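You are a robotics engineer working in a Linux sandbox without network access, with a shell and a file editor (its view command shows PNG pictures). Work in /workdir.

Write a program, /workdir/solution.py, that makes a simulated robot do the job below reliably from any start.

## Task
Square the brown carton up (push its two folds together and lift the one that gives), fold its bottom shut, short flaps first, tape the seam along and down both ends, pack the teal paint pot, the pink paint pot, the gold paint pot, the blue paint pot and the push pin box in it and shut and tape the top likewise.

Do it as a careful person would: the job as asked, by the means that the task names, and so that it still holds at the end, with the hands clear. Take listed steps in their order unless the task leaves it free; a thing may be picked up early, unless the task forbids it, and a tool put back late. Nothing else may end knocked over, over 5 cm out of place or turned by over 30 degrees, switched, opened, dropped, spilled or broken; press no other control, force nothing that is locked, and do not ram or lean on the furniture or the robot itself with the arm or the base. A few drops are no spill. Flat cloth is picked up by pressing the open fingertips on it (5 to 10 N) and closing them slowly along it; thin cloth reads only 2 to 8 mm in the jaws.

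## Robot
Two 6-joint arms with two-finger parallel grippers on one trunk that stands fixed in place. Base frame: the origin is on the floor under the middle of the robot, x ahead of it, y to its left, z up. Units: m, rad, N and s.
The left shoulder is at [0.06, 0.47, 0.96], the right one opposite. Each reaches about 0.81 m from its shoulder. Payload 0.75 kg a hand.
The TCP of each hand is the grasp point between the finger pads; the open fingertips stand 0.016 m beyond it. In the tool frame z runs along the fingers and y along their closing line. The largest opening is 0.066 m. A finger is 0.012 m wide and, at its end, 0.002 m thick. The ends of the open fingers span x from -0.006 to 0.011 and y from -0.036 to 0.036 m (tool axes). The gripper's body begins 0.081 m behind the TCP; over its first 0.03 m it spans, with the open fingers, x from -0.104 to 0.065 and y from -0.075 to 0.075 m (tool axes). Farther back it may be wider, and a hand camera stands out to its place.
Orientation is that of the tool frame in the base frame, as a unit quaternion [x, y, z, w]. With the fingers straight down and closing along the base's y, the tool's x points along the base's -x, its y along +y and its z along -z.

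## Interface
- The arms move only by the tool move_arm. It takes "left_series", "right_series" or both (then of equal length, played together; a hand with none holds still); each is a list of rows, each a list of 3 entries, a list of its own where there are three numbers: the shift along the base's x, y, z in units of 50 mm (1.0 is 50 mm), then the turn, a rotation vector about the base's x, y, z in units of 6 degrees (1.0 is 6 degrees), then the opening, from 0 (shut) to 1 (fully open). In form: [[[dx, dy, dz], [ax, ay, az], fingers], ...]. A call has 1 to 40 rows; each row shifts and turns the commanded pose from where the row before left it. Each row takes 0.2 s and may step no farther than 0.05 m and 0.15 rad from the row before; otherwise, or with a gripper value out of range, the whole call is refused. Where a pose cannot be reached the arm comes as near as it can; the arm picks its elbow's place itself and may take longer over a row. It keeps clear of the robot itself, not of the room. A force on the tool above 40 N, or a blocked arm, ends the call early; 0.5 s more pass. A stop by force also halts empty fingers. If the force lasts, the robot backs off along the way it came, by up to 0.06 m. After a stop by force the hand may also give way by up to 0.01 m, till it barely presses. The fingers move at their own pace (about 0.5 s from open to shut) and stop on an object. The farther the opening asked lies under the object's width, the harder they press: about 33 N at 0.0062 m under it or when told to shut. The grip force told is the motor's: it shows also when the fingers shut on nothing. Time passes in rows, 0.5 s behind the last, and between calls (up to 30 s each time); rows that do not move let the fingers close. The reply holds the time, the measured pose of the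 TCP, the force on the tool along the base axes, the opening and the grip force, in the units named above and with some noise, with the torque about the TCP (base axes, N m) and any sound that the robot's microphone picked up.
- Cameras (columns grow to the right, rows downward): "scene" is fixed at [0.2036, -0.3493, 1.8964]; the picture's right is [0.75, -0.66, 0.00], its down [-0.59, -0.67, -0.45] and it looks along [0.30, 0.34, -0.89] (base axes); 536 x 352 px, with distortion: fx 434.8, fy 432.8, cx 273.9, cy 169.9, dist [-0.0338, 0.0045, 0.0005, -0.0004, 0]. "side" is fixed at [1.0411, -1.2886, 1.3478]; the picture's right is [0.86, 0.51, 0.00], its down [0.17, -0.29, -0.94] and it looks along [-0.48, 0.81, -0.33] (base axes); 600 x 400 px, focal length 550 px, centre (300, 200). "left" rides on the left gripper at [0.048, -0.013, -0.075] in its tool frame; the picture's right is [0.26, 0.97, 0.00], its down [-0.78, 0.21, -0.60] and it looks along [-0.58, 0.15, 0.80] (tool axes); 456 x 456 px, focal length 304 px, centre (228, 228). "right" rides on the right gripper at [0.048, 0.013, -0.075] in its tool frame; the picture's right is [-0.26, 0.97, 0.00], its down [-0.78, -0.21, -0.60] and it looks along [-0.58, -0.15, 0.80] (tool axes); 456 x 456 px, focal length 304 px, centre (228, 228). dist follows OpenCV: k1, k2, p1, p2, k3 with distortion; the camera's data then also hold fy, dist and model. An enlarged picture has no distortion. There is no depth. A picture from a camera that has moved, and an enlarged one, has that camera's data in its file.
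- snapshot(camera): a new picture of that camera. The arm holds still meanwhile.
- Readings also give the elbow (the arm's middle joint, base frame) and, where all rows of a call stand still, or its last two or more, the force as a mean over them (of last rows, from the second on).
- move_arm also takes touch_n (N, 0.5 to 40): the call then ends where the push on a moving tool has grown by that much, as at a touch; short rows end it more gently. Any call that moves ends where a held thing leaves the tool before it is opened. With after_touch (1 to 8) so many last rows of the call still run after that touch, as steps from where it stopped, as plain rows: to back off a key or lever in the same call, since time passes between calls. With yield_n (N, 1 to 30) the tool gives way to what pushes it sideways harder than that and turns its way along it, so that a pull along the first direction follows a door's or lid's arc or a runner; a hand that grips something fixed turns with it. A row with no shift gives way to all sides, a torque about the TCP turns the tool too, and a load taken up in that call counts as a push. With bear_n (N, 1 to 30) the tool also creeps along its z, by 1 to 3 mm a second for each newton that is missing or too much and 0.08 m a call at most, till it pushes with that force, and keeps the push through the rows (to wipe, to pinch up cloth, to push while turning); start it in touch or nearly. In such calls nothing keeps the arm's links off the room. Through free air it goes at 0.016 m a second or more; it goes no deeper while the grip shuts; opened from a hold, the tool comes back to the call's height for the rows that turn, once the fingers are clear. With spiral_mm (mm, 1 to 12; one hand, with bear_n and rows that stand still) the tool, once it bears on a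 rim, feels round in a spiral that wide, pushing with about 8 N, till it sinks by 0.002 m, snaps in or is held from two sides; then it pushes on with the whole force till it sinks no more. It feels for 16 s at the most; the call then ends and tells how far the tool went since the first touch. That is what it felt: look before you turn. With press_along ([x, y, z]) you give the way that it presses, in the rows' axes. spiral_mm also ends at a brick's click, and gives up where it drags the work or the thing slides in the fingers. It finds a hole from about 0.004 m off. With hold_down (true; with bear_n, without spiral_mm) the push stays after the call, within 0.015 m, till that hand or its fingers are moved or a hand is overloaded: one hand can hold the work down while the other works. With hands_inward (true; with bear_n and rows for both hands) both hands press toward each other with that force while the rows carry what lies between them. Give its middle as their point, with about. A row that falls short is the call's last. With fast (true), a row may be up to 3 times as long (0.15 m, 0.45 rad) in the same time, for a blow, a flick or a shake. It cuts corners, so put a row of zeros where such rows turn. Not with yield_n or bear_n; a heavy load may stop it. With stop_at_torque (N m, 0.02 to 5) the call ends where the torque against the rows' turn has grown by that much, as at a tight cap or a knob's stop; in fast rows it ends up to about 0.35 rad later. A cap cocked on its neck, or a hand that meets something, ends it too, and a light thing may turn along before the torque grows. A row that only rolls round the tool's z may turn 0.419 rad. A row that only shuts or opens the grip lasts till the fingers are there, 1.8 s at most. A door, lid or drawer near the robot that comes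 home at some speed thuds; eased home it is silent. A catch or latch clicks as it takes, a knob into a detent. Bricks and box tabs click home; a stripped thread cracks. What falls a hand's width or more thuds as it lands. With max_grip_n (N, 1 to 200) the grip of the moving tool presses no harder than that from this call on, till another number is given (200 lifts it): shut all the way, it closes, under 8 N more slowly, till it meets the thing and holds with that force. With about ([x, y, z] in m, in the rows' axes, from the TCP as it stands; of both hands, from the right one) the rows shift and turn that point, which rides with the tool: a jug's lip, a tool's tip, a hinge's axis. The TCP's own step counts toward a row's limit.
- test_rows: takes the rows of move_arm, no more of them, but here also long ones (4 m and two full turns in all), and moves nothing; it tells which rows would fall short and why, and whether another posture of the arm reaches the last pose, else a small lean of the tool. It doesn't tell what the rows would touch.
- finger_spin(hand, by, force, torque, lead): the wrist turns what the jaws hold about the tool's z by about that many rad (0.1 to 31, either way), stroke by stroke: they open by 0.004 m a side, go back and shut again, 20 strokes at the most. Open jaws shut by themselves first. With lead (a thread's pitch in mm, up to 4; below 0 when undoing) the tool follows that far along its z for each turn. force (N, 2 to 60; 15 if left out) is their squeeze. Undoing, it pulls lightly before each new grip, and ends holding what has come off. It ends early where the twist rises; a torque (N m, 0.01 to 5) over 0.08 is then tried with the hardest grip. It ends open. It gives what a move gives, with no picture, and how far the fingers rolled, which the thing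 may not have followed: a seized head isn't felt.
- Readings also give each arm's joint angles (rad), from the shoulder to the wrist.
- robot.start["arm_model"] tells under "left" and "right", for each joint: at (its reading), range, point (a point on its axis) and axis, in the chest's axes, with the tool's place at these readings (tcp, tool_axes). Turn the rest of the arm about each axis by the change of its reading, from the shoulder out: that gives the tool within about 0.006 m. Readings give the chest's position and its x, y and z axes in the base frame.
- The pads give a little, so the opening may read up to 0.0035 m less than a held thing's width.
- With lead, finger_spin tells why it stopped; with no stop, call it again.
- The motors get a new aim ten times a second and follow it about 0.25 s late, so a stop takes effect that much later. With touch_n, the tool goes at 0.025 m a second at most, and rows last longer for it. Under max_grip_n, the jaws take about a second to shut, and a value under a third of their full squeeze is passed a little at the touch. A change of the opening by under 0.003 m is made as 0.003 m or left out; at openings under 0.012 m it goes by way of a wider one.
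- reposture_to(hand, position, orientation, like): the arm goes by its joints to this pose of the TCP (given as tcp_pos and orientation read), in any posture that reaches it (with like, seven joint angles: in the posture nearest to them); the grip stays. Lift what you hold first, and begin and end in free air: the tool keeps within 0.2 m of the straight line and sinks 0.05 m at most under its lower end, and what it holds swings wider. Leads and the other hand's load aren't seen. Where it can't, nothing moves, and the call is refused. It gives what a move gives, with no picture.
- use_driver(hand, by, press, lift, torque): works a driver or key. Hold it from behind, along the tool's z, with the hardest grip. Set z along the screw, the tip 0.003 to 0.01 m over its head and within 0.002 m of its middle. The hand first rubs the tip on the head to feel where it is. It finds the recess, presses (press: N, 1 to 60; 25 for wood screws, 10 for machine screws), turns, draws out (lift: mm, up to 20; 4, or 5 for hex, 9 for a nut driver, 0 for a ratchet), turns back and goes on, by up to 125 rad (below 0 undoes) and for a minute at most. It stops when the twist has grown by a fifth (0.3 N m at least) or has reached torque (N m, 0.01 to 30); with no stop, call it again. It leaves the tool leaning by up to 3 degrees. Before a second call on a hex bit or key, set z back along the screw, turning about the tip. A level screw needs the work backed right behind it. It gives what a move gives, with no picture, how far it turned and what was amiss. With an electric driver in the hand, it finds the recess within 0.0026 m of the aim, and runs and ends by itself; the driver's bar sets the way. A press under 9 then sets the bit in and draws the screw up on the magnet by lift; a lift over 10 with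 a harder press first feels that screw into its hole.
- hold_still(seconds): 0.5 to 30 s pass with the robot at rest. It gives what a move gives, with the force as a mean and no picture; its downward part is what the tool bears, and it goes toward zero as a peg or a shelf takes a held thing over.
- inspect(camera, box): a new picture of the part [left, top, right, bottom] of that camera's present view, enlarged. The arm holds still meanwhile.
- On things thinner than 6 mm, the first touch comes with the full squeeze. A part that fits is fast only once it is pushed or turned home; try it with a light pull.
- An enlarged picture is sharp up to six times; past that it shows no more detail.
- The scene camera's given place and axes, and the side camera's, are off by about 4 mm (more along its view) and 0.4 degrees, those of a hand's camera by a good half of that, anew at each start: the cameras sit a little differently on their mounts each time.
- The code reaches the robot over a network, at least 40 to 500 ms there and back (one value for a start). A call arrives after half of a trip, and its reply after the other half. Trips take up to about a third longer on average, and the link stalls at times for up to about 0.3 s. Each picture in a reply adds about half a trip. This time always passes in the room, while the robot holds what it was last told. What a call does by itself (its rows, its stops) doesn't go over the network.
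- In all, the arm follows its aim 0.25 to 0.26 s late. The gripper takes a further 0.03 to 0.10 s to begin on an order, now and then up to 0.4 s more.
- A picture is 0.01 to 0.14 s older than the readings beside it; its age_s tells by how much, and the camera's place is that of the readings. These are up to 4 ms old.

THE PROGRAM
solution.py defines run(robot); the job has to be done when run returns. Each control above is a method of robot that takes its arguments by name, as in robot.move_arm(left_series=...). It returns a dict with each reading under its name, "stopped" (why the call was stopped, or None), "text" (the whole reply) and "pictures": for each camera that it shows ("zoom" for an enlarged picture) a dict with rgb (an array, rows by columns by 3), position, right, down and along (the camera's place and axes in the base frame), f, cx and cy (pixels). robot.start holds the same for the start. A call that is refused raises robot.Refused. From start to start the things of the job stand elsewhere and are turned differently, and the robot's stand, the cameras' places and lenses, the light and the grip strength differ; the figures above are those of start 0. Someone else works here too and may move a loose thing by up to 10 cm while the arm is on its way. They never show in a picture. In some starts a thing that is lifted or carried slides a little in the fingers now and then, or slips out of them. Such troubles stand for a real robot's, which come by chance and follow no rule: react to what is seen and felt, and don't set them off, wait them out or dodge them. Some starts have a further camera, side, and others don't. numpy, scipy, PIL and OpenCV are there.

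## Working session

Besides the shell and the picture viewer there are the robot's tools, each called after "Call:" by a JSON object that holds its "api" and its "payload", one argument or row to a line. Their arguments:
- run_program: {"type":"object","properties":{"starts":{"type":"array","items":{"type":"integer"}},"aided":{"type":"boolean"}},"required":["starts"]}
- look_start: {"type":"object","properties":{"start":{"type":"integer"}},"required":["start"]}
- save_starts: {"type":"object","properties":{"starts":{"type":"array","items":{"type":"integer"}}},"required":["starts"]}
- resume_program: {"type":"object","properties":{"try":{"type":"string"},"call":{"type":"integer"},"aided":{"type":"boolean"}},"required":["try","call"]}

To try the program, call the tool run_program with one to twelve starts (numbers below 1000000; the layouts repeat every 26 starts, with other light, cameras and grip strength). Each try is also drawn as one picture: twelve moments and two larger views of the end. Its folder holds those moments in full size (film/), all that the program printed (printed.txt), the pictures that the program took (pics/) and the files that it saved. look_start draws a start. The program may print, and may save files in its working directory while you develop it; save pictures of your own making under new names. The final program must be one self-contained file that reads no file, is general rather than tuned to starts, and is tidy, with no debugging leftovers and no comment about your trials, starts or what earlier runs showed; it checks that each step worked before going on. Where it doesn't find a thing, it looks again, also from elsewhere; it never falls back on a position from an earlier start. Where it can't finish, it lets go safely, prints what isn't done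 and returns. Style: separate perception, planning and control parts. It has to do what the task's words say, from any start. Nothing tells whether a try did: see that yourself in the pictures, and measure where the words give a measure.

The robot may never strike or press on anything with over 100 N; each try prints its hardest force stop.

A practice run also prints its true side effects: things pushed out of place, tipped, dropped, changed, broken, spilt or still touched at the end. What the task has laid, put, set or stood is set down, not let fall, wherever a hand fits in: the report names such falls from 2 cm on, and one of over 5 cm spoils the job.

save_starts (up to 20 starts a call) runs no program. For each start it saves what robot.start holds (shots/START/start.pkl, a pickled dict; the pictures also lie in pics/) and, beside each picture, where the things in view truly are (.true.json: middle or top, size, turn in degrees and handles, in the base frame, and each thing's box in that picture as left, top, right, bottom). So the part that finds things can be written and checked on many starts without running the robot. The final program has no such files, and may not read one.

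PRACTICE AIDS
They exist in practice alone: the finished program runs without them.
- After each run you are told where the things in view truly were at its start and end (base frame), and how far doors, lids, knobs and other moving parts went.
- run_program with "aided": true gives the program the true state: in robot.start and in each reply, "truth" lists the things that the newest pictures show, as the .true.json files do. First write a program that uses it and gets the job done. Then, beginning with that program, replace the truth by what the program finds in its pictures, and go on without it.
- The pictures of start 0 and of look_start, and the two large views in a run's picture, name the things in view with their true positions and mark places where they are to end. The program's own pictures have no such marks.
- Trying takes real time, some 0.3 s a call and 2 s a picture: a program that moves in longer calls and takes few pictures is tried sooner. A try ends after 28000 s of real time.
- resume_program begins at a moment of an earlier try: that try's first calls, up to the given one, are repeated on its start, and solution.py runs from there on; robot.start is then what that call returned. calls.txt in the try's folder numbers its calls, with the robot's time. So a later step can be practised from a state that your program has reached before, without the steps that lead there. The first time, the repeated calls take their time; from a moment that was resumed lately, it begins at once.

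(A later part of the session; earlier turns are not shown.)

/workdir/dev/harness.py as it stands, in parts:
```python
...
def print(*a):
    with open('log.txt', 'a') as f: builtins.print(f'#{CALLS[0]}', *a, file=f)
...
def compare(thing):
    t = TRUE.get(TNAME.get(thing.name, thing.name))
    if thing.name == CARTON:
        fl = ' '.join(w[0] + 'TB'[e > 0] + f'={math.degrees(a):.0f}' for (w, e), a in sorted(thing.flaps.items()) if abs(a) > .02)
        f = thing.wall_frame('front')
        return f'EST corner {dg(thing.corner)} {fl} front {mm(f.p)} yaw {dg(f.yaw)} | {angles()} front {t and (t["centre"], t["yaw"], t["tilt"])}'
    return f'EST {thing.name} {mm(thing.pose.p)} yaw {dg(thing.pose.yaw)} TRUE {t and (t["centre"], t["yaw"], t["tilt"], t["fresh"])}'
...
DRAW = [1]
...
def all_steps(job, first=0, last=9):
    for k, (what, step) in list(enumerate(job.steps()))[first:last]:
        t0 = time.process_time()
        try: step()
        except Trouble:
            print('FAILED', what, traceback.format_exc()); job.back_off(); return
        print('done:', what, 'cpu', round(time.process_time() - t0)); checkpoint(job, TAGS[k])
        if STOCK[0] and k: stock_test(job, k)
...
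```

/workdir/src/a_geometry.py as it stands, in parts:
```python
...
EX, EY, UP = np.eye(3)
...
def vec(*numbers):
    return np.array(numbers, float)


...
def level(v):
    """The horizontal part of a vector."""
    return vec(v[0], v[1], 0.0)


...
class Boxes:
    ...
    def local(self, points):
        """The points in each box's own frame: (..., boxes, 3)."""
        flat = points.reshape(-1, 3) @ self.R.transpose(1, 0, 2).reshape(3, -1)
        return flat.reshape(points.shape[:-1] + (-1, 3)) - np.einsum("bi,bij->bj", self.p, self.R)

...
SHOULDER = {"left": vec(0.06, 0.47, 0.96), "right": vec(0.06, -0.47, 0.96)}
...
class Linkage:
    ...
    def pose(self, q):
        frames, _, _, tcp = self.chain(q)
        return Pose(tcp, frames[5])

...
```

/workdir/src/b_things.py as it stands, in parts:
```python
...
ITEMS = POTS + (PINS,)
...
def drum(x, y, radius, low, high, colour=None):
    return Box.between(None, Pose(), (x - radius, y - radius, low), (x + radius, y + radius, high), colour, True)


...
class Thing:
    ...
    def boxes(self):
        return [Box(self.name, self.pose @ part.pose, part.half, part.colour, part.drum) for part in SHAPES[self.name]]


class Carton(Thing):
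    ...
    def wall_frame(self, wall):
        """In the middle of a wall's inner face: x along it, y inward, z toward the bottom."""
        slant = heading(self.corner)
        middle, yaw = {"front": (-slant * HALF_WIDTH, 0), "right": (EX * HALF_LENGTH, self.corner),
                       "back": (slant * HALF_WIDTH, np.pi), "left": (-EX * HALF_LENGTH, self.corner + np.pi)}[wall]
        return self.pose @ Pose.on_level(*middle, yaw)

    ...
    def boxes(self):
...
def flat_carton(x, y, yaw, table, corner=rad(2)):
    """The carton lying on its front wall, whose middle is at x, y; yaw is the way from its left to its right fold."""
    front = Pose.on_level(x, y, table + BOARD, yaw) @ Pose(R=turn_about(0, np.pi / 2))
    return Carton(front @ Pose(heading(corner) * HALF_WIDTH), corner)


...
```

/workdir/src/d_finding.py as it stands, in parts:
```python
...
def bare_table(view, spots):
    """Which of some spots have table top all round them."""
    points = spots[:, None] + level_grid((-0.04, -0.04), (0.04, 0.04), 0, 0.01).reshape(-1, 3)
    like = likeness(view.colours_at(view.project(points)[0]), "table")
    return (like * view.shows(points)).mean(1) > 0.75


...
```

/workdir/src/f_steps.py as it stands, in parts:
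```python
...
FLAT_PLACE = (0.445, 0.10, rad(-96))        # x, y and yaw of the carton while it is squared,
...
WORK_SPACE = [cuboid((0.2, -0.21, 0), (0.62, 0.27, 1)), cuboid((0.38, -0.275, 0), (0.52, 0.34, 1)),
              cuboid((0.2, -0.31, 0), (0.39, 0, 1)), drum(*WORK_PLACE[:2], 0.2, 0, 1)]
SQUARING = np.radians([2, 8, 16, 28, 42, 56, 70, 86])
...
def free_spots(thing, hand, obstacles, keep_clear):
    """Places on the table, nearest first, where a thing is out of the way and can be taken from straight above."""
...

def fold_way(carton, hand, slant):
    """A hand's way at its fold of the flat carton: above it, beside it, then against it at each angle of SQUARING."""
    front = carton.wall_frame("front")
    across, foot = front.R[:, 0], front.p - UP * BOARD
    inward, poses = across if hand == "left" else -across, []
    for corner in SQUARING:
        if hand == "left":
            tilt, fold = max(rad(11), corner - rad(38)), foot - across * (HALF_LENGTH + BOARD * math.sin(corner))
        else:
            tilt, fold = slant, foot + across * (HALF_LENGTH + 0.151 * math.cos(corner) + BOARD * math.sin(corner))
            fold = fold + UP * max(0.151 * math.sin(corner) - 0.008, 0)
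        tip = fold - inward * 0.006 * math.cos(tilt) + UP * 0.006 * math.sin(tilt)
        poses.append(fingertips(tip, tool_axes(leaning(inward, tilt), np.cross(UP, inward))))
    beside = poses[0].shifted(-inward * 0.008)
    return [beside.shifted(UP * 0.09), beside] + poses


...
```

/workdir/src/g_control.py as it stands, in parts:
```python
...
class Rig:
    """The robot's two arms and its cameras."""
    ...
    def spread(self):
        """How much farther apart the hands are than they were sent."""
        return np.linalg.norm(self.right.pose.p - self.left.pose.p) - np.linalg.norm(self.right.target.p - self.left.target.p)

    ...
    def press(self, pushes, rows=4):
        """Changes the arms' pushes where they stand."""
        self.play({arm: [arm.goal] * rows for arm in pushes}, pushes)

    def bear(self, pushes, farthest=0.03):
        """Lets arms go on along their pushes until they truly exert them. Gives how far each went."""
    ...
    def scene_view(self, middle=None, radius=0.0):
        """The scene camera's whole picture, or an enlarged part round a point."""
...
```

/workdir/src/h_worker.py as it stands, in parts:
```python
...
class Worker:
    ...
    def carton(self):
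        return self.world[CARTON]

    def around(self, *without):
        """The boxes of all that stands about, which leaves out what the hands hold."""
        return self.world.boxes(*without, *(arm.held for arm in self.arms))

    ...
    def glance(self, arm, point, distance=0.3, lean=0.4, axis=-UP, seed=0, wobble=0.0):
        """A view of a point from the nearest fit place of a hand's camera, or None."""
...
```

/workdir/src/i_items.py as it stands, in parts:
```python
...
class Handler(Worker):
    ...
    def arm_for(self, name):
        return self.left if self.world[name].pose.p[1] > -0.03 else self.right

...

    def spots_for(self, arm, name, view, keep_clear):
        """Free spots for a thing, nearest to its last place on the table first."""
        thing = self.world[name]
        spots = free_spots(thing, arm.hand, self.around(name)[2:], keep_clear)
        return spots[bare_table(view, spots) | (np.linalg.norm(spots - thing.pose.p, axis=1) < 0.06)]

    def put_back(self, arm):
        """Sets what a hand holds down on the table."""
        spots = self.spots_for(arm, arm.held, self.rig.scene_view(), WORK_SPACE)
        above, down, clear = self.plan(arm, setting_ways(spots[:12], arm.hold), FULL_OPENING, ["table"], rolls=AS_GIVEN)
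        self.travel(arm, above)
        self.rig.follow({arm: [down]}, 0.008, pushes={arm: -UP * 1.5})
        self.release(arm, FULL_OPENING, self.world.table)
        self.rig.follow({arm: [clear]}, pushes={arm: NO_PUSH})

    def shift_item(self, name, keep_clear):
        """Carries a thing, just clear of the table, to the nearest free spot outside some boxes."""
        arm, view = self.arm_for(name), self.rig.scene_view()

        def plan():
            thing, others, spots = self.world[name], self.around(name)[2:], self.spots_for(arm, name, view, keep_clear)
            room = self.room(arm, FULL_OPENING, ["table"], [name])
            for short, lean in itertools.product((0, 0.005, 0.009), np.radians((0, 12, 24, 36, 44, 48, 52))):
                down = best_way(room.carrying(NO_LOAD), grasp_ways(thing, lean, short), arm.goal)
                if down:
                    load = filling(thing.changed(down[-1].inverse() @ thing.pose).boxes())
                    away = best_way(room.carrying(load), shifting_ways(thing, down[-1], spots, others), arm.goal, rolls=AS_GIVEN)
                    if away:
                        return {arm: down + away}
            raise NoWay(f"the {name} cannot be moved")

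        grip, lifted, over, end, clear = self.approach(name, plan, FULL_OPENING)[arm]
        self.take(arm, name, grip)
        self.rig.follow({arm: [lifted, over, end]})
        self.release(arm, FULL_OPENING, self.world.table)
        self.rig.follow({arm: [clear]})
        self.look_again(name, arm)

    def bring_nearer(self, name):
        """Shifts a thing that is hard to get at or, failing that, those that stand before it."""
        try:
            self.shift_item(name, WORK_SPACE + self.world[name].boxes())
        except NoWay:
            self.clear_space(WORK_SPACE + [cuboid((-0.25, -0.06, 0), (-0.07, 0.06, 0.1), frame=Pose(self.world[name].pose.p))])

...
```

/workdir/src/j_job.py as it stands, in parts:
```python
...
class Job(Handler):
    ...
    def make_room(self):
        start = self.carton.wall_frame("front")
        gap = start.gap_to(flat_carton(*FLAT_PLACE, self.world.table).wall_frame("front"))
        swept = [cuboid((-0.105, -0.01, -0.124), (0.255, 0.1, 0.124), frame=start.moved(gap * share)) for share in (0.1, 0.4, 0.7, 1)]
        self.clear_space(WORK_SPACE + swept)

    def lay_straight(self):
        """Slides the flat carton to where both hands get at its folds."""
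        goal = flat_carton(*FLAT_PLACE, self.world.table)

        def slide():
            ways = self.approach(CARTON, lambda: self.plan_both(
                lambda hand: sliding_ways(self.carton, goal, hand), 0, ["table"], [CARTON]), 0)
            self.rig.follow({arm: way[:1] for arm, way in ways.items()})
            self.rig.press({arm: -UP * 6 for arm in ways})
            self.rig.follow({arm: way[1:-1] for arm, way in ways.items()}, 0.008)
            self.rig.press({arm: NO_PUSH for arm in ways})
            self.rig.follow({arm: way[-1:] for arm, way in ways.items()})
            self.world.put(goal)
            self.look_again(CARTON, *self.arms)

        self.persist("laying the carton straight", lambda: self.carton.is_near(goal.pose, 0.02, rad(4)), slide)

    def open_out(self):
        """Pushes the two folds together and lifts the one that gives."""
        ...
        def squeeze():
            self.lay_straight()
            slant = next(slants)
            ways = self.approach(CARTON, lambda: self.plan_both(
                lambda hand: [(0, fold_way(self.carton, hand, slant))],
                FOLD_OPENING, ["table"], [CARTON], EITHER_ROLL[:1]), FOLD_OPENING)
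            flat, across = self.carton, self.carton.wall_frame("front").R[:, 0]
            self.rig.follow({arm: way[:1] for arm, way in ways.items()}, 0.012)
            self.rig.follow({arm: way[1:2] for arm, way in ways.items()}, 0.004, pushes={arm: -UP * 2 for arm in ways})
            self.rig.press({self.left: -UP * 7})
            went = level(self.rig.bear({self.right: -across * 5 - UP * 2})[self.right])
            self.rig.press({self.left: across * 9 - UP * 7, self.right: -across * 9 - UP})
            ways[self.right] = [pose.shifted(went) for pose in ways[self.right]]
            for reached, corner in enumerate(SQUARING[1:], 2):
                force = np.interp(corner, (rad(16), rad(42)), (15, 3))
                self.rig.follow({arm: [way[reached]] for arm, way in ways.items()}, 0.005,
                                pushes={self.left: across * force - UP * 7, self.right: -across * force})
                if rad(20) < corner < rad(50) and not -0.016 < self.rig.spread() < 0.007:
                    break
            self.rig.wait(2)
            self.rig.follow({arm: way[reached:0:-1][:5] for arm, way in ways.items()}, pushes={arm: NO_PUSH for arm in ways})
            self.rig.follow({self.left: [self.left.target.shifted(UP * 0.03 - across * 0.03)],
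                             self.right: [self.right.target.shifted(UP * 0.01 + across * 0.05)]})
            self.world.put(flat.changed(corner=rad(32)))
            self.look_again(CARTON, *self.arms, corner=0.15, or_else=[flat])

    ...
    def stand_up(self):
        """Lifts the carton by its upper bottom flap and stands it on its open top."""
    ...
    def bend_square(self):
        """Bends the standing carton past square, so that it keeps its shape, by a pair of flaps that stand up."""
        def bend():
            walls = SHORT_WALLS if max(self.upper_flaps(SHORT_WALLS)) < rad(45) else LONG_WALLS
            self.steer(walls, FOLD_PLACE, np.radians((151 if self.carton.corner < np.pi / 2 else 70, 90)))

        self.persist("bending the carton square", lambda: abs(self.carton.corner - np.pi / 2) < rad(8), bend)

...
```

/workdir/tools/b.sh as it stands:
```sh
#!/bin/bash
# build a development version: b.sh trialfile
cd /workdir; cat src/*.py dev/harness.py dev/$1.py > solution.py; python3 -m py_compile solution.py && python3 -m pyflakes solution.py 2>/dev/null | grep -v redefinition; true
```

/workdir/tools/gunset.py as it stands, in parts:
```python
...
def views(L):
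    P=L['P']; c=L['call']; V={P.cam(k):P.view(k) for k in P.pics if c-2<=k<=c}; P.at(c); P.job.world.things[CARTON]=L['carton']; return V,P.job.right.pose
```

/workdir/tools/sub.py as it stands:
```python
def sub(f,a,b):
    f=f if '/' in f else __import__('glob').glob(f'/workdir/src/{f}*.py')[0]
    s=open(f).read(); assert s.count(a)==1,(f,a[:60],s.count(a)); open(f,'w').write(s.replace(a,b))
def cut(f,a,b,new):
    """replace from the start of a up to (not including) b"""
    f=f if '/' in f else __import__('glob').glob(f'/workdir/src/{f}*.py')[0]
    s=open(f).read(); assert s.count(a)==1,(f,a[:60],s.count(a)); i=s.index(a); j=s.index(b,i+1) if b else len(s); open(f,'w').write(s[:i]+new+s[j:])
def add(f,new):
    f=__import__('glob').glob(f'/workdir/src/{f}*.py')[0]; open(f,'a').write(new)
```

View /workdir/view/m.png

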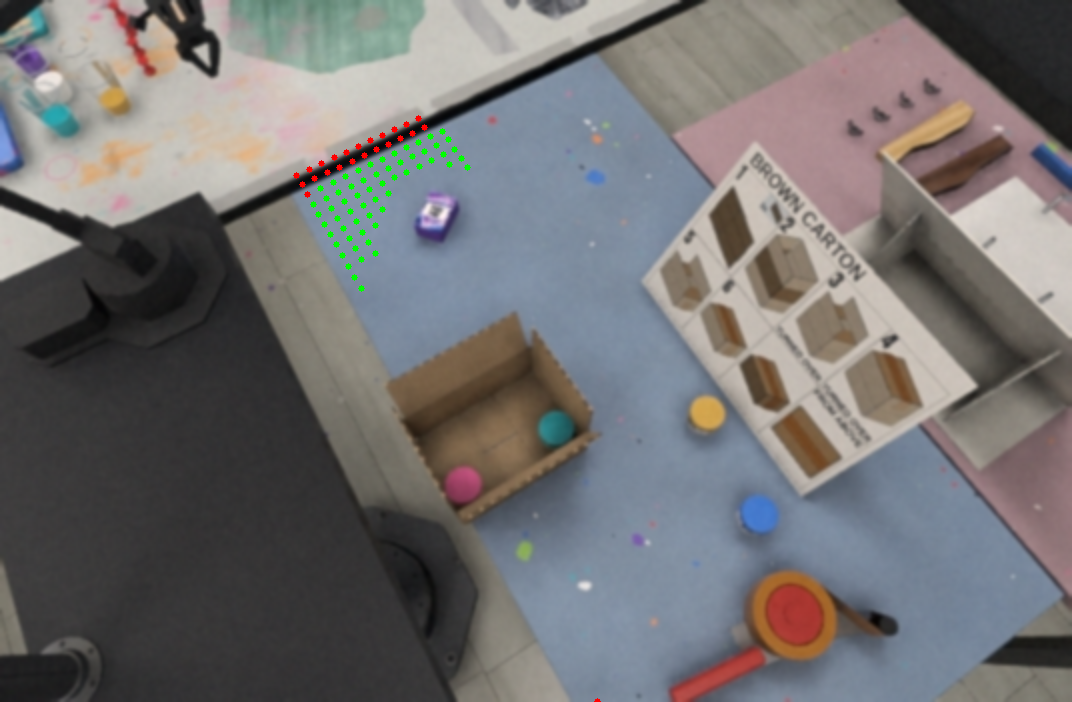

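```bash
cd /workdir && python3 - <<'E'
import glob,re,collections
rows=[]
for d in sorted(glob.glob('runs/*/log.txt')):
    n=int(d.split('/')[1].split('_')[0])
    if n<100: continue
    on=False; cur=None
    for l in open(d):
        if '> open_out' in l: on=True; k=0
        if '> stand_up' in l: on=False
        if on and '> lay_straight' in l: k+=1; cur=[]; rows.append((d.split('/')[1],k,cur))
        m=re.match(r'#\d+\s+span (\S+) TRUE lW=(\d+)',l)
        if on and m and cur is not None: cur.append((float(m[1]),int(m[2])))
print(len(rows))
for r,k,c in rows:
    if len(c) and (len(c)<8 or c[-1][1]<80 or k>1): print(r,k,' '.join('%.0f/%d'%x for x in c))
E
cat tools/dry.py | cut -c1-200 | head -60
```

```text
97
131_start31 1 15/2 6/6 6/15 6/27 9/39
131_start31 2 11/7 0/15 -3/24 -6/35 -0/42 -1/56 1/67 0/48
131_start33 1 14/2 8/7 7/16 7/28 8/40
131_start33 2 13/5 5/11 3/21 1/33 4/42 3/56 3/70 4/53
131_start6 1 14/2 6/6 6/15 4/28 7/40
131_start6 2 12/6 2/11 1/20 -1/33 3/41 2/56 4/69 4/54
138_start56 1 12/2 5/7 5/16 5/28 7/40
138_start56 2 10/5 2/11 1/20 -2/32 3/41 1/56 4/68 4/54
138_start57 1 16/2 8/7 7/16 7/28
138_start57 2 15/4 6/10 4/19 3/31 4/42 3/57 3/70 3/55
138_start59 1 16/2 7/7 7/15 7/27
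138_start59 2 13/4 6/10 4/19 3/31 4/43 3/58 4/69 4/54
163_start158 1 12/2 5/6 4/14 5/26 8/39
163_start158 2 11/7 1/13 -2/22 -4/34 2/41 -0/56 0/68 2/51
163_start165 1 12/2 5/7 5/15 5/26 8/39
163_start165 2 12/7 -1/13 -3/22 -6/34 1/40 0/55 1/67 3/51
164_start187 1 15/2 5/6 6/15 6/27 8/39
164_start187 2 8/13 -9/20 -31/38 -25/36
164_start187 3 6/15 -39/35 -45/36 -31/24
164_start187 4 8/15 -36/33 -40/35 -29/25
164_start187 5 8/15 -9/22 -33/41 -24/35
"""dry run of an experiment: a fake robot that follows its commands exactly"""
import sys,os,pickle,glob,re,runpy,numpy as np
from scipy.spatial.transform import Rotation as Rot
os.makedirs('/tmp/dry',exist_ok=True); src=open('/workdir/solution.py').read(); os.chdir('/tmp/dry')
if os.path.exists('log.txt'): os.remove('log.txt')
G=runpy.run_path('/workdir/solution.py')
m=re.findall(r"Bot\(robot,\('(\d+)',(\d+),(\d+)\)",src)
st=pickle.load(open('/workdir/shots/%s/start.pkl'%(m[-1][2] if m else 20),'rb'))
import json
truth={t['name']:t for t in json.load(open('/workdir/shots/%s/pics/000_scene.true.json'%(m[-1][2] if m else 20)))['things']}
state=dict(st)
if m:
    for x in pickle.load(open(glob.glob(f'/workdir/runs/{m[-1][0]}*/calls.pkl')[0],'rb')):
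        if len(x)<4 or x[3]<=int(m[-1][1]):
            state.update(x[1]); cmd=x[0]; truth.update({t['name']:t for t in x[1].get('truth',[])})
    for h in cmd: state[h+'_tcp_pos']=cmd[h][0]; state[h+'_orientation']=Rot.from_matrix(cmd[h][1]).as_quat()
state.update(truth=list(truth.values()),stopped=None,text='')
for k in [k for k in state if 'out of reach' in k]: del state[k]
state['pictures']={**st['pictures'],'zoom':st['pictures']['scene']}
class Fake:
    start=dict(state)
    def move_arm(s,**kw):
        for h in ('left','right'):
            for i,(d,a,g) in enumerate(kw.get(h+'_series',[])):
                assert np.linalg.norm(d)<=1.0001 and np.linalg.norm(a)*np.pi/30<=.1501,'row too long'
                state[h+'_tcp_pos']=np.array(state[h+'_tcp_pos'])+np.array(d)*.05
                R=Rot.from_rotvec(np.array(a)*np.pi/30)*Rot.from_quat(state[h+'_orientation']); state[h+'_orientation']=R.as_quat()
                q0=G['canon'](h,state[h+'_joint angles'])
                q=min(G['ik'](h,state[h+'_tcp_pos'],R.as_matrix()),key=lambda q:np.abs(q-q0).sum())
                if np.abs(q-q0).max()>.7 and i: print('JUMP',h,i,q0.round(2),q.round(2))
                state[h+'_joint angles']=G['uncanon'](h,q); state[h+'_width']=g*.066
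        return dict(state)
    def __getattr__(s,n): return lambda **kw: dict(state)
g=G['run'].__globals__
def inhand(b,say=True):
    T=g['G2T']; b.hold=(np.array([-.05,-.0176,-.008]),g['Ry'](-np.radians(g['BETA']))@T); Gm=b.R['right']@b.hold[1].T
    return b.p['right']+Gm@(g['ROLLER']-b.hold[0]),Gm
g['inhand']=inhand
if len(sys.argv)>1: g['box']=lambda b,top=.914,v=[float(x) for x in sys.argv[1:]]:(np.array([v[0],v[1],top]),g['Rz'](np.radians(v[2]))[:,0],g['Rz'](np.radians(v[2]))[:,1])
G['run'](Fake()); print('dry ok')
```

```bash
cd /workdir && grep -n "^class Carton" -A75 src/b_things.py; grep -n "def flat_carton" -A22 src/*.py | cut -d- -f3- ; grep -n "^class World" -A30 src/*.py | cut -d- -f3-
```

```text
83:class Carton(Thing):
84-    """Four walls and eight flaps. Its frame lies in its middle, x along the long walls, z from top to bottom.
85-
86-    `corner` is the angle between the front and the left wall; a flap's angle is 0 in line with its wall
87-    and a right angle when shut. Flaps are named (wall, end), the end being BOTTOM or TOP.
88-    """
89-
90-    def __init__(self, pose, corner, flaps=None):
91-        super().__init__(CARTON, pose)
92-        self.corner = corner
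93-        self.flaps = dict(flaps or {(wall, end): 0.0 for wall in WALLS for end in (-1, 1)})
94-
95-    def changed(self, pose=None, corner=None, flaps=None):
96-        """Lying, it keeps its front wall on the table when its corner changes."""
97-        pose, corner = pose or self.pose, self.corner if corner is None else corner
98-        if abs(pose.R[2, 2]) < 0.5:
99-            pose = pose @ Pose((heading(corner) - heading(self.corner)) * HALF_WIDTH)
100-        return Carton(pose, corner, {**self.flaps, **(flaps or {})})
101-
102-    @property
103-    def upper_end(self):
104-        return BOTTOM if self.pose.R[2, 2] > 0 else TOP
105-
106-    @property
107-    def floor(self):
108-        """A level frame on the inner bottom flaps of the upright carton."""
109-        return Pose.on_level(*self.pose((0, 0, SHORT_HINGE - BOARD / 2)), self.pose.yaw)
110-
111-    def holds(self, thing):
112-        return np.all(np.abs(self.pose.inverse()(thing.pose.p)[:2]) < (HALF_LENGTH - 0.01, HALF_WIDTH - 0.01))
113-
114-    def wall_frame(self, wall):
115-        """In the middle of a wall's inner face: x along it, y inward, z toward the bottom."""
116-        slant = heading(self.corner)
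117-        middle, yaw = {"front": (-slant * HALF_WIDTH, 0), "right": (EX * HALF_LENGTH, self.corner),
118-                       "back": (slant * HALF_WIDTH, np.pi), "left": (-EX * HALF_LENGTH, self.corner + np.pi)}[wall]
119-        return self.pose @ Pose.on_level(*middle, yaw)
120-
121-    def flap_frame(self, wall, end, angle=None):
122-        """In the middle of a flap's hinge: x along the hinge, y toward its inner face, `end` * z along the flap."""
123-        angle = self.flaps[wall, end] if angle is None else angle
124-        hinge = LONG_HINGE if wall in LONG_WALLS else SHORT_HINGE
125-        return self.wall_frame(wall) @ Pose((0, -BOARD / 2, end * hinge), turn_about(0, -end * angle))
126-
127-    def boxes(self):
128-        out = []
129-        for wall in WALLS:
130-            half, hinge = (HALF_LENGTH, LONG_HINGE) if wall in LONG_WALLS else (HALF_WIDTH, SHORT_HINGE)
131-            out.append(Box.between(wall, self.wall_frame(wall), (-half, -BOARD, -hinge), (half, 0, hinge), "card"))
132-            for end in (-1, 1):
133-                out.append(Box.between((wall, end), self.flap_frame(wall, end), (SLOT - half, -BOARD / 2, 0),
134-                                       (half - SLOT, BOARD / 2, end * FLAP), "card"))
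135-        return out
136-
137-
138-def sprung_back(angle):
139-    """The angle that a crease keeps after it was bent so far."""
140-    return math.copysign(0.65 * max(abs(angle) - rad(11), 0), angle)
141-
142-
143-def flat_carton(x, y, yaw, table, corner=rad(2)):
144-    """The carton lying on its front wall, whose middle is at x, y; yaw is the way from its left to its right fold."""
145-    front = Pose.on_level(x, y, table + BOARD, yaw) @ Pose(R=turn_about(0, np.pi / 2))
146-    return Carton(front @ Pose(heading(corner) * HALF_WIDTH), corner)
147-
148-
149-def as_delivered(name, table):
150-    """A thing in the state in which it awaits the robot, put at the origin."""
151-    if name == CARTON:
152-        return flat_carton(0, 0, rad(-90), table)
153-    return Thing(name, Pose((0, 0, table + GUN_MIDDLE * (name == GUN))))
154-
155-
156-def standing_carton(x, y, yaw, table, corner=np.pi / 2):
157-    """The carton standing bottom up on its open top flaps."""
158-    return Carton(Pose.on_level(x, y, table + LONG_HINGE + FLAP, yaw), corner)
src/b_things.py:143:def flat_carton(x, y, yaw, table, corner=rad(2)):
    """The carton lying on its front wall, whose middle is at x, y; yaw is the way from its left to its right fold."""
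    front = Pose.on_level(x, y, table + BOARD, yaw) @ Pose(R=turn_about(0, np.pi / 2))
    return Carton(front @ Pose(heading(corner) * HALF_WIDTH), corner)


def as_delivered(name, table):
    """A thing in the state in which it awaits the robot, put at the origin."""
    if name == CARTON:
        return flat_carton(0, 0, rad(-90), table)
    return Thing(name, Pose((0, 0, table + GUN_MIDDLE * (name == GUN))))


def standing_carton(x, y, yaw, table, corner=np.pi / 2):
    """The carton standing bottom up on its open top flaps."""
    return Carton(Pose.on_level(x, y, table + LONG_HINGE + FLAP, yaw), corner)


def upright_carton(x, y, yaw, table):
    """The carton standing on its shut bottom."""
    pose = Pose.on_level(x, y, table + LONG_HINGE + BOARD / 2, yaw) @ Pose(R=turn_about(0, np.pi))
    return Carton(pose, np.pi / 2, {(wall, end): np.pi / 2 * (end == BOTTOM) for wall in WALLS for end in (BOTTOM, TOP)})
src/e_planning.py:26:class World:
    """What is known of the table and the things on it."""

    def __init__(self):
        self.table, self.things, self.packed = USUAL_TABLE, {}, set()

    def __getitem__(self, name):
        return self.things[name]

    def put(self, thing):
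        """Notes where a thing is. What is packed goes along with the carton."""
        for name in self.packed if thing.name == CARTON else ():
            self.things[name] = self[name].changed(thing.pose @ self[CARTON].pose.inverse() @ self[name].pose)
        self.things[thing.name] = thing
        return thing

    def boxes(self, *without):
        table = Box.between("table", Pose(), (0.1, -1, self.table - 0.2), (1.2, 1, self.table))
        return [DECK, table] + [box for name, thing in self.things.items() if name not in without
                                for box in thing.boxes() if box.name not in without]


class Room:
    """What one arm, with its opening and its load, has to keep clear of.

    The fingers and the load may meet the boxes whose names are in `touching`.
    """

    def __init__(self, linkage, opening, boxes, other_arm=None, load=NO_LOAD, touching=()):
        self.linkage, self.opening, self.load, self.other_arm = linkage, opening, load, other_arm
        self.boxes = Boxes(boxes)
```

```bash
cd /workdir && cp -r src old/src_164 && PYTHONPATH=$PYTHONPATH:tools python3 - <<'E'
from sub import *
sub('f','''def fold_way(carton, hand, slant):
    """A hand's way at its fold of the flat carton: above it, beside it, then against it at each angle of SQUARING."""
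''','''def squaring(carton):
    """The corner angles by which the lying carton is opened out, each with the force that this takes."""
    corners = np.maximum(SQUARING, carton.corner)
    unbent = 1 - max(carton.corner - SQUARING[0], 0) / corners
    return list(zip(corners, np.maximum(np.interp(corners, np.radians((2, 8, 16, 42)), (9, 15, 15, 3)) * unbent, 3)))


def fold_way(carton, hand, slant):
    """A hand's way at its fold of the lying carton: above it, beside it, then against it as the carton opens out."""
''')
sub('f','''    for corner in SQUARING:
        if hand''','''    for corner, _ in squaring(carton):
        if hand''')
sub('j','''        goal = flat_carton(*FLAT_PLACE, self.world.table)

''','''        goal = flat_carton(*FLAT_PLACE, self.world.table, self.carton.corner)

''')
sub('j','''            flat, across = self.carton, self.carton.wall_frame("front").R[:, 0]
''','''            flat, across = self.carton, self.carton.wall_frame("front").R[:, 0]
            (_, force), *stages = squaring(flat)
''')
sub('j','''            went = level(self.rig.bear({self.right: -across * 5 - UP * 2})[self.right])
            self.rig.press({self.left: across * 9 - UP * 7, self.right: -across * 9 - UP})
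''','''            went = level(self.rig.bear({self.right: -across * min(force, 5) - UP * 2})[self.right])
            self.rig.press({self.left: across * force - UP * 7, self.right: -across * force - UP})
''')
sub('j','''            for reached, corner in enumerate(SQUARING[1:], 2):
                force = np.interp(corner, (rad(16), rad(42)), (15, 3))
''','''            for reached, (corner, force) in enumerate(stages, 2):
''')
sub('j','not -0.016 < self.rig.spread() < 0.007','abs(self.rig.spread()) > 0.016')
sub('a','''points.shape[:-1] + (-1, 3)) - np''','''points.shape[:-1] + self.p.shape) - np''')
sub('i','''    def spots_for(self, arm, name, view, keep_clear):
        """Free spots for a thing, nearest to its last place on the table first."""
        thing = self.world[name]
        spots = free_spots(thing, arm.hand, self.around(name)[2:], keep_clear)
        return spots[bare_table(view, spots) | (np.linalg.norm(spots - thing.pose.p, axis=1) < 0.06)]
''','''    def spots_for(self, arm, name, views, keep_clear):
        """Free spots for a thing, nearest to its last place on the table first."""
        thing = self.world[name]
        spots = free_spots(thing, arm.hand, self.around(name)[2:], keep_clear)
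        bare = np.any([bare_table(view, spots) for view in views if view], 0)
        return spots[bare | (np.linalg.norm(spots - thing.pose.p, axis=1) < 0.06)]
''')
sub('i','self.spots_for(arm, arm.held, self.rig.scene_view(), WORK_SPACE)','self.spots_for(arm, arm.held, [self.rig.scene_view()], self.carton.boxes())')
sub('i','''        arm, view = self.arm_for(name), self.rig.scene_view()

        def plan():
            thing, others, spots = self.world[name], self.around(name)[2:], self.spots_for(arm, name, view, keep_clear)
''','''        arm, views = self.arm_for(name), [self.rig.scene_view()]
        if len(self.spots_for(arm, name, views, keep_clear)) < 10:
            views.append(self.glance(arm, vec(0.42, SHOULDER[arm.hand][1], self.world.table), 0.42, 0.25))

        def plan():
            thing, others, spots = self.world[name], self.around(name)[2:], self.spots_for(arm, name, views, keep_clear)
''')
sub('i','''            self.shift_item(name, WORK_SPACE + self.world[name].boxes())
''','''            self.shift_item(name, [drum(*self.carton.pose.p[:2], 0.19, 0, 1)] + self.world[name].boxes())
''')
E
grep -n "def bare_table" -A6 src/d_finding.py; ls tools/{pk1,pack1,lay2,dry2,dry_extra}.py; head -c 1800 tools/dry2.py; cat runs/164_start187/calls.txt | sed -n '68,72p;108,112p'
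```

```text
128:def bare_table(view, spots):
129-    """Which of some spots have table top all round them."""
130-    points = spots[:, None] + level_grid((-0.04, -0.04), (0.04, 0.04), 0, 0.01).reshape(-1, 3)
131-    like = likeness(view.colours_at(view.project(points)[0]), "table")
132-    return (like * view.shows(points)).mean(1) > 0.75
133-
134-
tools/dry2.py
tools/dry_extra.py
tools/lay2.py
tools/pack1.py
tools/pk1.py
"""kinematic dry run: dry2.py 'layouts' step step ..."""
exec(open('/workdir/tools/dv.py').read())
import traceback
START=pickle.load(open('/workdir/shots/20/start.pkl','rb'))
class Fake:
    start=START; Refused=KeyError
STAT={}
def play(self,tracks,pushes=None,**o):
    job=JOB[0]; STAT['calls']=STAT.get('calls',0)+1; STAT['rows']=STAT.get('rows',0)+len(next(iter(tracks.values())))
    Q={a:np.array(tracks[a]) if a in tracks else a.goal[None] for a in job.arms}
    for arm,t in tracks.items():
        t=np.array(t); arm.goal=arm.q=t[-1]; arm.push=(pushes or {}).get(arm,arm.push)
        STAT['m'+arm.hand[0]]=min(STAT.get('m'+arm.hand[0],9),joint_margin(t).min())
        arm.width=arm.opening if arm.opening>0 else WIDTH(arm)
        B=job.around(); m,r=arm.linkage.balls(t,arm.width,arm.load); d=(Boxes(B).distance(m)-r[:,None]).min(0)
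        nf=FINGER_BALLS+len(arm.load)
        for k,b in enumerate(B):
            n=b.name if b.name in job.world.things or b.name in('deck','table') else 'carton'
            own=n=='table' or n=='carton' or (n!='deck' and np.linalg.norm(job.world[n].pose.p-job.world[n].pose.p*0-arm.pose.p)<(.2 if n==GUN else .09)) or n==HELD.get(arm)
            if n=='carton' and not CARTON_TOO[0]: continue
            g=d[nf:,k].min() if own else d[:,k].min(); key=arm.hand[0]+':'+n[:4]
            if g<.012: STAT[key]=min(STAT.get(key,9),g)
    g=ball_gap(*(a.linkage.balls(Q[a],a.width,a.load) for a in job.arms)).min()
    if g<.02: STAT['arms']=min(STAT.get('arms',9),g)
HELD={}; CARTON_TOO=[False]
def WIDTH(arm):
    job=JOB[0]
    if arm in HELD and (len(arm.load) or HELD[arm]==GUN and arm.width==.0195): return .0195 if HELD[arm]==GUN else .05
    for n in ITEMS:
        if n in job.world.things and n not in job.world.packed and np.linalg.norm(job.w68 166.4 s move_arm
69 167.8 s move_arm
70 167.9 s snapshot
71 171.3 s move_arm
72 178.2 s move_arm
108 235.5 s snapshot
109 235.6 s snapshot
110 235.8 s inspect
111 237.7 s move_arm
112 240.2 s move_arm
```

```bash
cd /workdir && cat > dev/t.py <<'E'
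RESUME=None
def trial(job):
    DRAW[0]=0; QUIET[0]=1
    all_steps(job,0,1)
    y=job.world[ITEMS[2]].pose.p[1]; k=job.carton.wall_frame('front').p
    if y>-.15: job.shift_item(ITEMS[2],WORK_SPACE+job.world[ITEMS[2]].boxes()); print('SHIFTED',compare(job.world[ITEMS[2]]))
    ab={2} if k[1]<.03 or y>-.15 else {1} if k[0]<.36 else {1,3}
    n=[0]; sp=Rig.spread
    def spread(s):
        n[0]+=1
        return 1 if n[0] in ab else sp(s)
    job.make_room(); Rig.spread=spread; QUIET[0]=0
    job.open_out(); Rig.spread=sp; QUIET[0]=1; job.stand_up(); job.bend_square(); print('SQUARE',compare(job.carton))
E
tools/b.sh t
```

```text
(no output)
```

Call:
{"api": "run_program", "payload": {
  "starts": [187,190,167,184],
  "aided": true
}}

```text
start 187: the program ran to its end; ended at 355 s after 174 calls; force stops 0; side effects: none; picture: runs/165_start187/film.png
truly, at the start (base frame, m): brown carton middle [0.475, 0.01, 0.742], turned -105.0 degrees; teal paint pot middle [0.555, 0.215, 0.76], turned -73.0 degrees; brown carton inside top [0.434, 0.021, 0.818], turned -105.0 degrees; pink paint pot middle [0.674, 0.346, 0.76], turned -45.0 degrees; gold paint pot middle [0.657, -0.217, 0.76], turned -73.0 degrees; blue paint pot middle [0.7, -0.296, 0.76], turned -94.0 degrees; push pin box middle [0.381, 0.287, 0.757], turned -58.0 degrees; brown carton left bottom flap middle [0.404, 0.061, 0.748], turned to 0.0 degrees (shut 90.0, open 0.0); brown carton front bottom flap middle [0.392, 0.033, 0.742], turned to 0.0 degrees (shut 90.0, open 0.0); brown carton left wall middle [0.483, 0.039, 0.748], turned to 2.0 degrees (shut 90.0, open 0.0); brown carton left top flap middle [0.562, 0.017, 0.748], turned to 0.0 degrees (shut 90.0, open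 0.0); brown carton front top flap middle [0.558, -0.013, 0.742], turned to 0.0 degrees (shut 90.0, open 0.0); brown carton back bottom flap middle [0.352, -0.111, 0.751], turned to 0.0 degrees (shut 90.0, open 0.0); brown carton back wall middle [0.435, -0.134, 0.751], turned to 178.0 degrees (shut 90.0, open 0.0); brown carton right bottom flap middle [0.348, -0.141, 0.744], turned to -0.0 degrees (shut 90.0, open 0.0); red tape gun middle [0.551, -0.427, 0.769], turned 3.0 degrees
truly, at the end (base frame, m): brown carton middle [0.334, -0.063, 0.864], turned -56.0 degrees; teal paint pot middle [0.547, 0.38, 0.76], turned -73.0 degrees; brown carton inside top [0.398, -0.021, 0.906], turned -56.0 degrees; pink paint pot middle [0.674, 0.346, 0.76], turned -45.0 degrees; gold paint pot middle [0.657, -0.217, 0.76], turned -73.0 degrees; blue paint pot middle [0.7, -0.296, 0.76], turned -94.0 degrees; push pin box middle [0.323, 0.352, 0.757], turned -59.0 degrees; brown carton right bottom flap middle [0.458, -0.111, 0.946], turned to -0.1 degrees (shut 90.0, open 0.0); brown carton left bottom flap middle [0.339, 0.066, 0.946], turned to -0.4 degrees (shut 90.0, open 0.0); brown carton back bottom flap middle [0.468, 0.021, 0.95], turned to -7.6 degrees (shut 90.0, open 0.0); brown carton front bottom flap middle [0.334, -0.064, 0.95], turned to -0.3 degrees (shut 90.0, open 0.0); brown carton right wall middle [0.458, -0.111, 0.864], turned to 88.2 degrees (shut 90.0, open 0.0); brown carton left wall middle [0.339, 0.066, 0.864], turned to 88.2 degrees (shut 90.0, open 0.0); brown carton back wall middle [0.464, 0.018, 0.864], turned to 91.8 degrees (shut 90.0, open 0.0); brown carton right top flap middle [0.458, -0.111, 0.782], turned to -0.1 degrees (shut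 90.0, open 0.0); brown carton left top flap middle [0.339, 0.067, 0.782], turned to -1.2 degrees (shut 90.0, open 0.0)
truly, parts that move: brown carton left bottom flap turns from 90 (shut) to 0 (open) degrees: 0 at the start, -0.4 to 1.6 on the way, -0.4 at the end; brown carton front bottom flap turns from 90 (shut) to 0 (open) degrees: 0 at the start, -0.3 to 0.2 on the way, -0.3 at the end; brown carton left wall turns from 90 (shut) to 0 (open) degrees: 2 at the start, 2 to 135 on the way, 88.2 at the end; brown carton left top flap turns from 90 (shut) to 0 (open) degrees: 0 at the start, -1.3 to 0 on the way, -1.2 at the end; brown carton front top flap turns from 90 (shut) to 0 (open) degrees: 0 at the start, 0 to 0.3 on the way, 0.3 at the end; brown carton back bottom flap turns from 90 (shut) to 0 (open) degrees: 0 at the start, -11.8 to 0.9 on the way, -7.6 at the end; brown carton back wall turns from 90 (shut) to 0 (open) degrees: 178 at the start, 45 to 178 on the way, 91.8 at the end; brown carton right bottom flap turns from 90 (shut) to 0 (open) degrees: -0 at the start, -0.3 to 0.7 on the way, -0.1 at the end

start 190: the program ran to its end; ended at 350 s after 162 calls; force stops 0; side effects: none; picture: runs/165_start190/film.png
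truly, at the start (base frame, m): brown carton middle [0.332, 0.063, 0.742], turned -77.0 degrees; teal paint pot middle [0.48, 0.229, 0.76], turned -52.0 degrees; brown carton inside top [0.291, 0.054, 0.818], turned -77.0 degrees; pink paint pot middle [0.498, 0.382, 0.76], turned -85.0 degrees; gold paint pot middle [0.692, -0.212, 0.76], turned -76.0 degrees; blue paint pot middle [0.683, -0.313, 0.76], turned -72.0 degrees; push pin box middle [0.267, 0.233, 0.757], turned -80.0 degrees; brown carton back bottom flap middle [0.281, -0.102, 0.751], turned to 0.0 degrees (shut 90.0, open 0.0); brown carton back wall middle [0.365, -0.083, 0.751], turned to 178.0 degrees (shut 90.0, open 0.0); brown carton back top flap middle [0.45, -0.063, 0.751], turned to 0.0 degrees (shut 90.0, open 0.0); brown carton left top flap middle [0.405, 0.111, 0.748], turned to 0.0 degrees (shut 90.0, open 0.0); brown carton left wall middle [0.325, 0.093, 0.748], turned to 2.0 degrees (shut 90.0, open 0.0); brown carton front bottom flap middle [0.248, 0.044, 0.742], turned to 0.0 degrees (shut 90.0, open 0.0); brown carton left bottom flap middle [0.245, 0.074, 0.748], turned to 0.0 degrees (shut 90.0, open 0.0); brown carton front top flap middle [0.416, 0.083, 0.742], turned to 0.0 degrees (shut 90.0, open 0.0); red tape gun middle [0.381, -0.377, 0.769], turned 8.0 degrees
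truly, at the end (base frame, m): brown carton middle [0.339, -0.065, 0.864], turned -58.0 degrees; teal paint pot middle [0.603, 0.403, 0.76], turned -17.0 degrees; brown carton inside top [0.404, -0.024, 0.906], turned -58.0 degrees; pink paint pot middle [0.498, 0.382, 0.76], turned -85.0 degrees; gold paint pot middle [0.692, -0.212, 0.76], turned -76.0 degrees; blue paint pot middle [0.683, -0.313, 0.76], turned -72.0 degrees; push pin box middle [0.33, 0.351, 0.757], turned -81.0 degrees; brown carton right bottom flap middle [0.461, -0.115, 0.946], turned to -0.6 degrees (shut 90.0, open 0.0); brown carton left bottom flap middle [0.347, 0.066, 0.946], turned to -0.1 degrees (shut 90.0, open 0.0); brown carton front bottom flap middle [0.339, -0.065, 0.95], turned to -0.1 degrees (shut 90.0, open 0.0); brown carton back bottom flap middle [0.475, 0.019, 0.95], turned to -9.8 degrees (shut 90.0, open 0.0); brown carton right wall middle [0.461, -0.115, 0.864], turned to 89.2 degrees (shut 90.0, open 0.0); brown carton left wall middle [0.347, 0.066, 0.864], turned to 89.2 degrees (shut 90.0, open 0.0); brown carton back wall middle [0.47, 0.016, 0.864], turned to 90.8 degrees (shut 90.0, open 0.0); brown carton right top flap middle [0.461, -0.115, 0.782], turned to 0.2 degrees (shut 90.0, open 0.0); brown carton left top flap middle [0.347, 0.067, 0.782], turned to -1.3 degrees (shut 90.0, open 0.0)
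truly, parts that move: brown carton back bottom flap turns from 90 (shut) to 0 (open) degrees: 0 at the start, -12 to 0 on the way, -9.8 at the end; brown carton back wall turns from 90 (shut) to 0 (open) degrees: 178 at the start, 45 to 178 on the way, 90.8 at the end; brown carton back top flap turns from 90 (shut) to 0 (open) degrees: 0 at the start, -1.1 to 1.4 on the way, 1.4 at the end; brown carton left top flap turns from 90 (shut) to 0 (open) degrees: 0 at the start, -1.3 to 0 on the way, -1.3 at the end; brown carton left wall turns from 90 (shut) to 0 (open) degrees: 2 at the start, 2 to 135 on the way, 89.2 at the end; brown carton front bottom flap turns from 90 (shut) to 0 (open) degrees: 0 at the start, -0.1 to 0.6 on the way, -0.1 at the end; brown carton left bottom flap turns from 90 (shut) to 0 (open) degrees: 0 at the start, -0.1 to 2.2 on the way, -0.1 at the end; brown carton front top flap turns from 90 (shut) to 0 (open) degrees: 0 at the start, 0 to 0.1 on the way, 0.1 at the end

start 167: the program ran to its end; ended at 441 s after 257 calls; force stops 0; side effects: none; picture: runs/165_start167/film.png
truly, at the start (base frame, m): brown carton middle [0.475, 0.103, 0.742], turned -114.0 degrees; teal paint pot middle [0.639, 0.226, 0.76], turned -95.0 degrees; brown carton inside top [0.437, 0.12, 0.818], turned -114.0 degrees; pink paint pot middle [0.696, 0.321, 0.76], turned -73.0 degrees; gold paint pot middle [0.643, -0.222, 0.76], turned -96.0 degrees; blue paint pot middle [0.589, -0.3, 0.76], turned -108.0 degrees; push pin box middle [0.5, 0.282, 0.757], turned -117.0 degrees; brown carton left bottom flap middle [0.412, 0.164, 0.748], turned to 0.0 degrees (shut 90.0, open 0.0); brown carton right bottom flap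 middle [0.327, -0.028, 0.744], turned to -0.0 degrees (shut 90.0, open 0.0); brown carton back bottom flap middle [0.336, 0.001, 0.751], turned to 0.0 degrees (shut 90.0, open 0.0); brown carton back wall middle [0.415, -0.034, 0.751], turned to 178.0 degrees (shut 90.0, open 0.0); brown carton front bottom flap middle [0.396, 0.138, 0.742], turned to 0.0 degrees (shut 90.0, open 0.0); brown carton left wall middle [0.487, 0.131, 0.748], turned to 2.0 degrees (shut 90.0, open 0.0); brown carton back top flap middle [0.494, -0.069, 0.751], turned to 0.0 degrees (shut 90.0, open 0.0); brown carton left top flap middle [0.563, 0.098, 0.748], turned to 0.0 degrees (shut 90.0, open 0.0); brown carton front top flap middle [0.554, 0.068, 0.742], turned to 0.0 degrees (shut 90.0, open 0.0)
truly, at the end (base frame, m): brown carton middle [0.336, -0.066, 0.864], turned -57.0 degrees; teal paint pot middle [0.332, 0.356, 0.76], turned -60.0 degrees; brown carton inside top [0.4, -0.024, 0.906], turned -57.0 degrees; pink paint pot middle [0.696, 0.321, 0.76], turned -73.0 degrees; gold paint pot middle [0.375, -0.373, 0.76], turned -96.0 degrees; blue paint pot middle [0.589, -0.3, 0.76], turned -108.0 degrees; push pin box middle [0.58, 0.331, 0.757], turned -117.0 degrees; brown carton right bottom flap middle [0.46, -0.116, 0.946], turned to -0.2 degrees (shut 90.0, open 0.0); brown carton left bottom flap middle [0.343, 0.064, 0.946], turned to 0.2 degrees (shut 90.0, open 0.0); brown carton back bottom flap middle [0.47, 0.017, 0.95], turned to -6.2 degrees (shut 90.0, open 0.0); brown carton front bottom flap middle [0.336, -0.066, 0.95], turned to -0.3 degrees (shut 90.0, open 0.0); brown carton right wall middle [0.46, -0.115, 0.864], turned to 88.6 degrees (shut 90.0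, open 0.0); brown carton left wall middle [0.343, 0.064, 0.864], turned to 88.6 degrees (shut 90.0, open 0.0); brown carton back wall middle [0.467, 0.015, 0.864], turned to 91.4 degrees (shut 90.0, open 0.0); brown carton right top flap middle [0.459, -0.115, 0.782], turned to 0.1 degrees (shut 90.0, open 0.0); brown carton left top flap middle [0.343, 0.065, 0.782], turned to -1.2 degrees (shut 90.0, open 0.0)
truly, parts that move: brown carton left bottom flap turns from 90 (shut) to 0 (open) degrees: 0 at the start, 0 to 2.1 on the way, 0.2 at the end; brown carton right bottom flap turns from 90 (shut) to 0 (open) degrees: -0 at the start, -0.2 to -0 on the way, -0.2 at the end; brown carton back bottom flap turns from 90 (shut) to 0 (open) degrees: 0 at the start, -7 to 0.3 on the way, -6.2 at the end; brown carton back wall turns from 90 (shut) to 0 (open) degrees: 178 at the start, 45 to 178 on the way, 91.4 at the end; brown carton front bottom flap turns from 90 (shut) to 0 (open) degrees: 0 at the start, -0.3 to 0.1 on the way, -0.3 at the end; brown carton left wall turns from 90 (shut) to 0 (open) degrees: 2 at the start, 2 to 135 on the way, 88.6 at the end; brown carton back top flap turns from 90 (shut) to 0 (open) degrees: 0 at the start, -1.1 to 1.5 on the way, 1.5 at the end; brown carton left top flap turns from 90 (shut) to 0 (open) degrees: 0 at the start, -1.3 to 0 on the way, -1.2 at the end

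start 184: the program ran to its end; ended at 333 s after 170 calls; force stops 0; side effects: none; picture: runs/165_start184/film.png
truly, at the start (base frame, m): brown carton middle [0.451, 0.098, 0.742], turned -80.0 degrees; teal paint pot middle [0.703, 0.213, 0.76], turned -116.0 degrees; brown carton inside top [0.409, 0.091, 0.818], turned -80.0 degrees; pink paint pot middle [0.598, 0.367, 0.76], turned -60.0 degrees; gold paint pot middle [0.68, -0.13, 0.76], turned -95.0 degrees; blue paint pot middle [0.653, -0.288, 0.76], turned -70.0 degrees; push pin box middle [0.525, 0.275, 0.757], turned -87.0 degrees; brown carton back bottom flap middle [0.392, -0.065, 0.751], turned to 0.0 degrees (shut 90.0, open 0.0); brown carton right bottom flap middle [0.401, -0.094, 0.744], turned to -0.0 degrees (shut 90.0, open 0.0); brown carton left bottom flap middle [0.364, 0.113, 0.748], turned to 0.0 degrees (shut 90.0, open 0.0); brown carton left wall middle [0.445, 0.128, 0.748], turned to 2.0 degrees (shut 90.0, open 0.0); brown carton front bottom flap middle [0.366, 0.083, 0.742], turned to 0.0 degrees (shut 90.0, open 0.0); brown carton back wall middle [0.477, -0.05, 0.751], turned to 178.0 degrees (shut 90.0, open 0.0); brown carton right wall middle [0.482, -0.079, 0.744], turned to 2.0 degrees (shut 90.0, open 0.0); brown carton left top flap middle [0.526, 0.142, 0.748], turned to 0.0 degrees (shut 90.0, open 0.0); brown carton front top flap middle [0.536, 0.113, 0.742], turned to 0.0 degrees (shut 90.0, open 0.0)
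truly, at the end (base frame, m): brown carton middle [0.34, -0.06, 0.864], turned -56.0 degrees; teal paint pot middle [0.703, 0.213, 0.76], turned -116.0 degrees; brown carton inside top [0.404, -0.017, 0.906], turned -56.0 degrees; pink paint pot middle [0.598, 0.367, 0.76], turned -60.0 degrees; gold paint pot middle [0.482, -0.341, 0.76], turned -165.0 degrees; blue paint pot middle [0.653, -0.288, 0.76], turned -70.0 degrees; push pin box middle [0.502, 0.405, 0.757], turned -52.0 degrees; brown carton right bottom flap middle [0.465, -0.108, 0.946], turned to 0.4 degrees (shut 90.0, open 0.0); brown carton left bottom flap middle [0.346, 0.069, 0.946], turned to -0.1 degrees (shut 90.0, open 0.0); brown carton back bottom flap middle [0.473, 0.023, 0.95], turned to -4.5 degrees (shut 90.0, open 0.0); brown carton front bottom flap middle [0.34, -0.06, 0.95], turned to -0.1 degrees (shut 90.0, open 0.0); brown carton right wall middle [0.465, -0.108, 0.864], turned to 88.0 degrees (shut 90.0, open 0.0); brown carton left wall middle [0.346, 0.069, 0.864], turned to 88.0 degrees (shut 90.0, open 0.0); brown carton back wall middle [0.471, 0.021, 0.864], turned to 92.0 degrees (shut 90.0, open 0.0); brown carton right top flap middle [0.465, -0.108, 0.782], turned to 0.1 degrees (shut 90.0, open 0.0); brown carton left top flap middle [0.346, 0.07, 0.782], turned to -1.3 degrees (shut 90.0, open 0.0)
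truly, parts that move: brown carton back bottom flap turns from 90 (shut) to 0 (open) degrees: 0 at the start, -5.2 to 1.4 on the way, -4.5 at the end; brown carton right bottom flap turns from 90 (shut) to 0 (open) degrees: -0 at the start, -0.3 to 1.3 on the way, 0.4 at the end; brown carton left bottom flap turns from 90 (shut) to 0 (open) degrees: 0 at the start, -0.2 to 1.7 on the way, -0.1 at the end; brown carton left wall turns from 90 (shut) to 0 (open) degrees: 2 at the start, 2 to 135 on the way, 88 at the end; brown carton front bottom flap turns from 90 (shut) to 0 (open) degrees: 0 at the start, -0.1 to 0.3 on the way, -0.1 at the end; brown carton back wall turns from 90 (shut) to 0 (open) degrees: 178 at the start, 45 to 178 on the way, 92 at the end; brown carton right wall turns from 90 (shut) to 0 (open) degrees: 2 at the start, 2 to 135 on the way, 88 at the end; brown carton left top flap turns from 90 (shut) to 0 (open) degrees: 0 at the start, -1.3 to 0 on the way, -1.3 at the end
```

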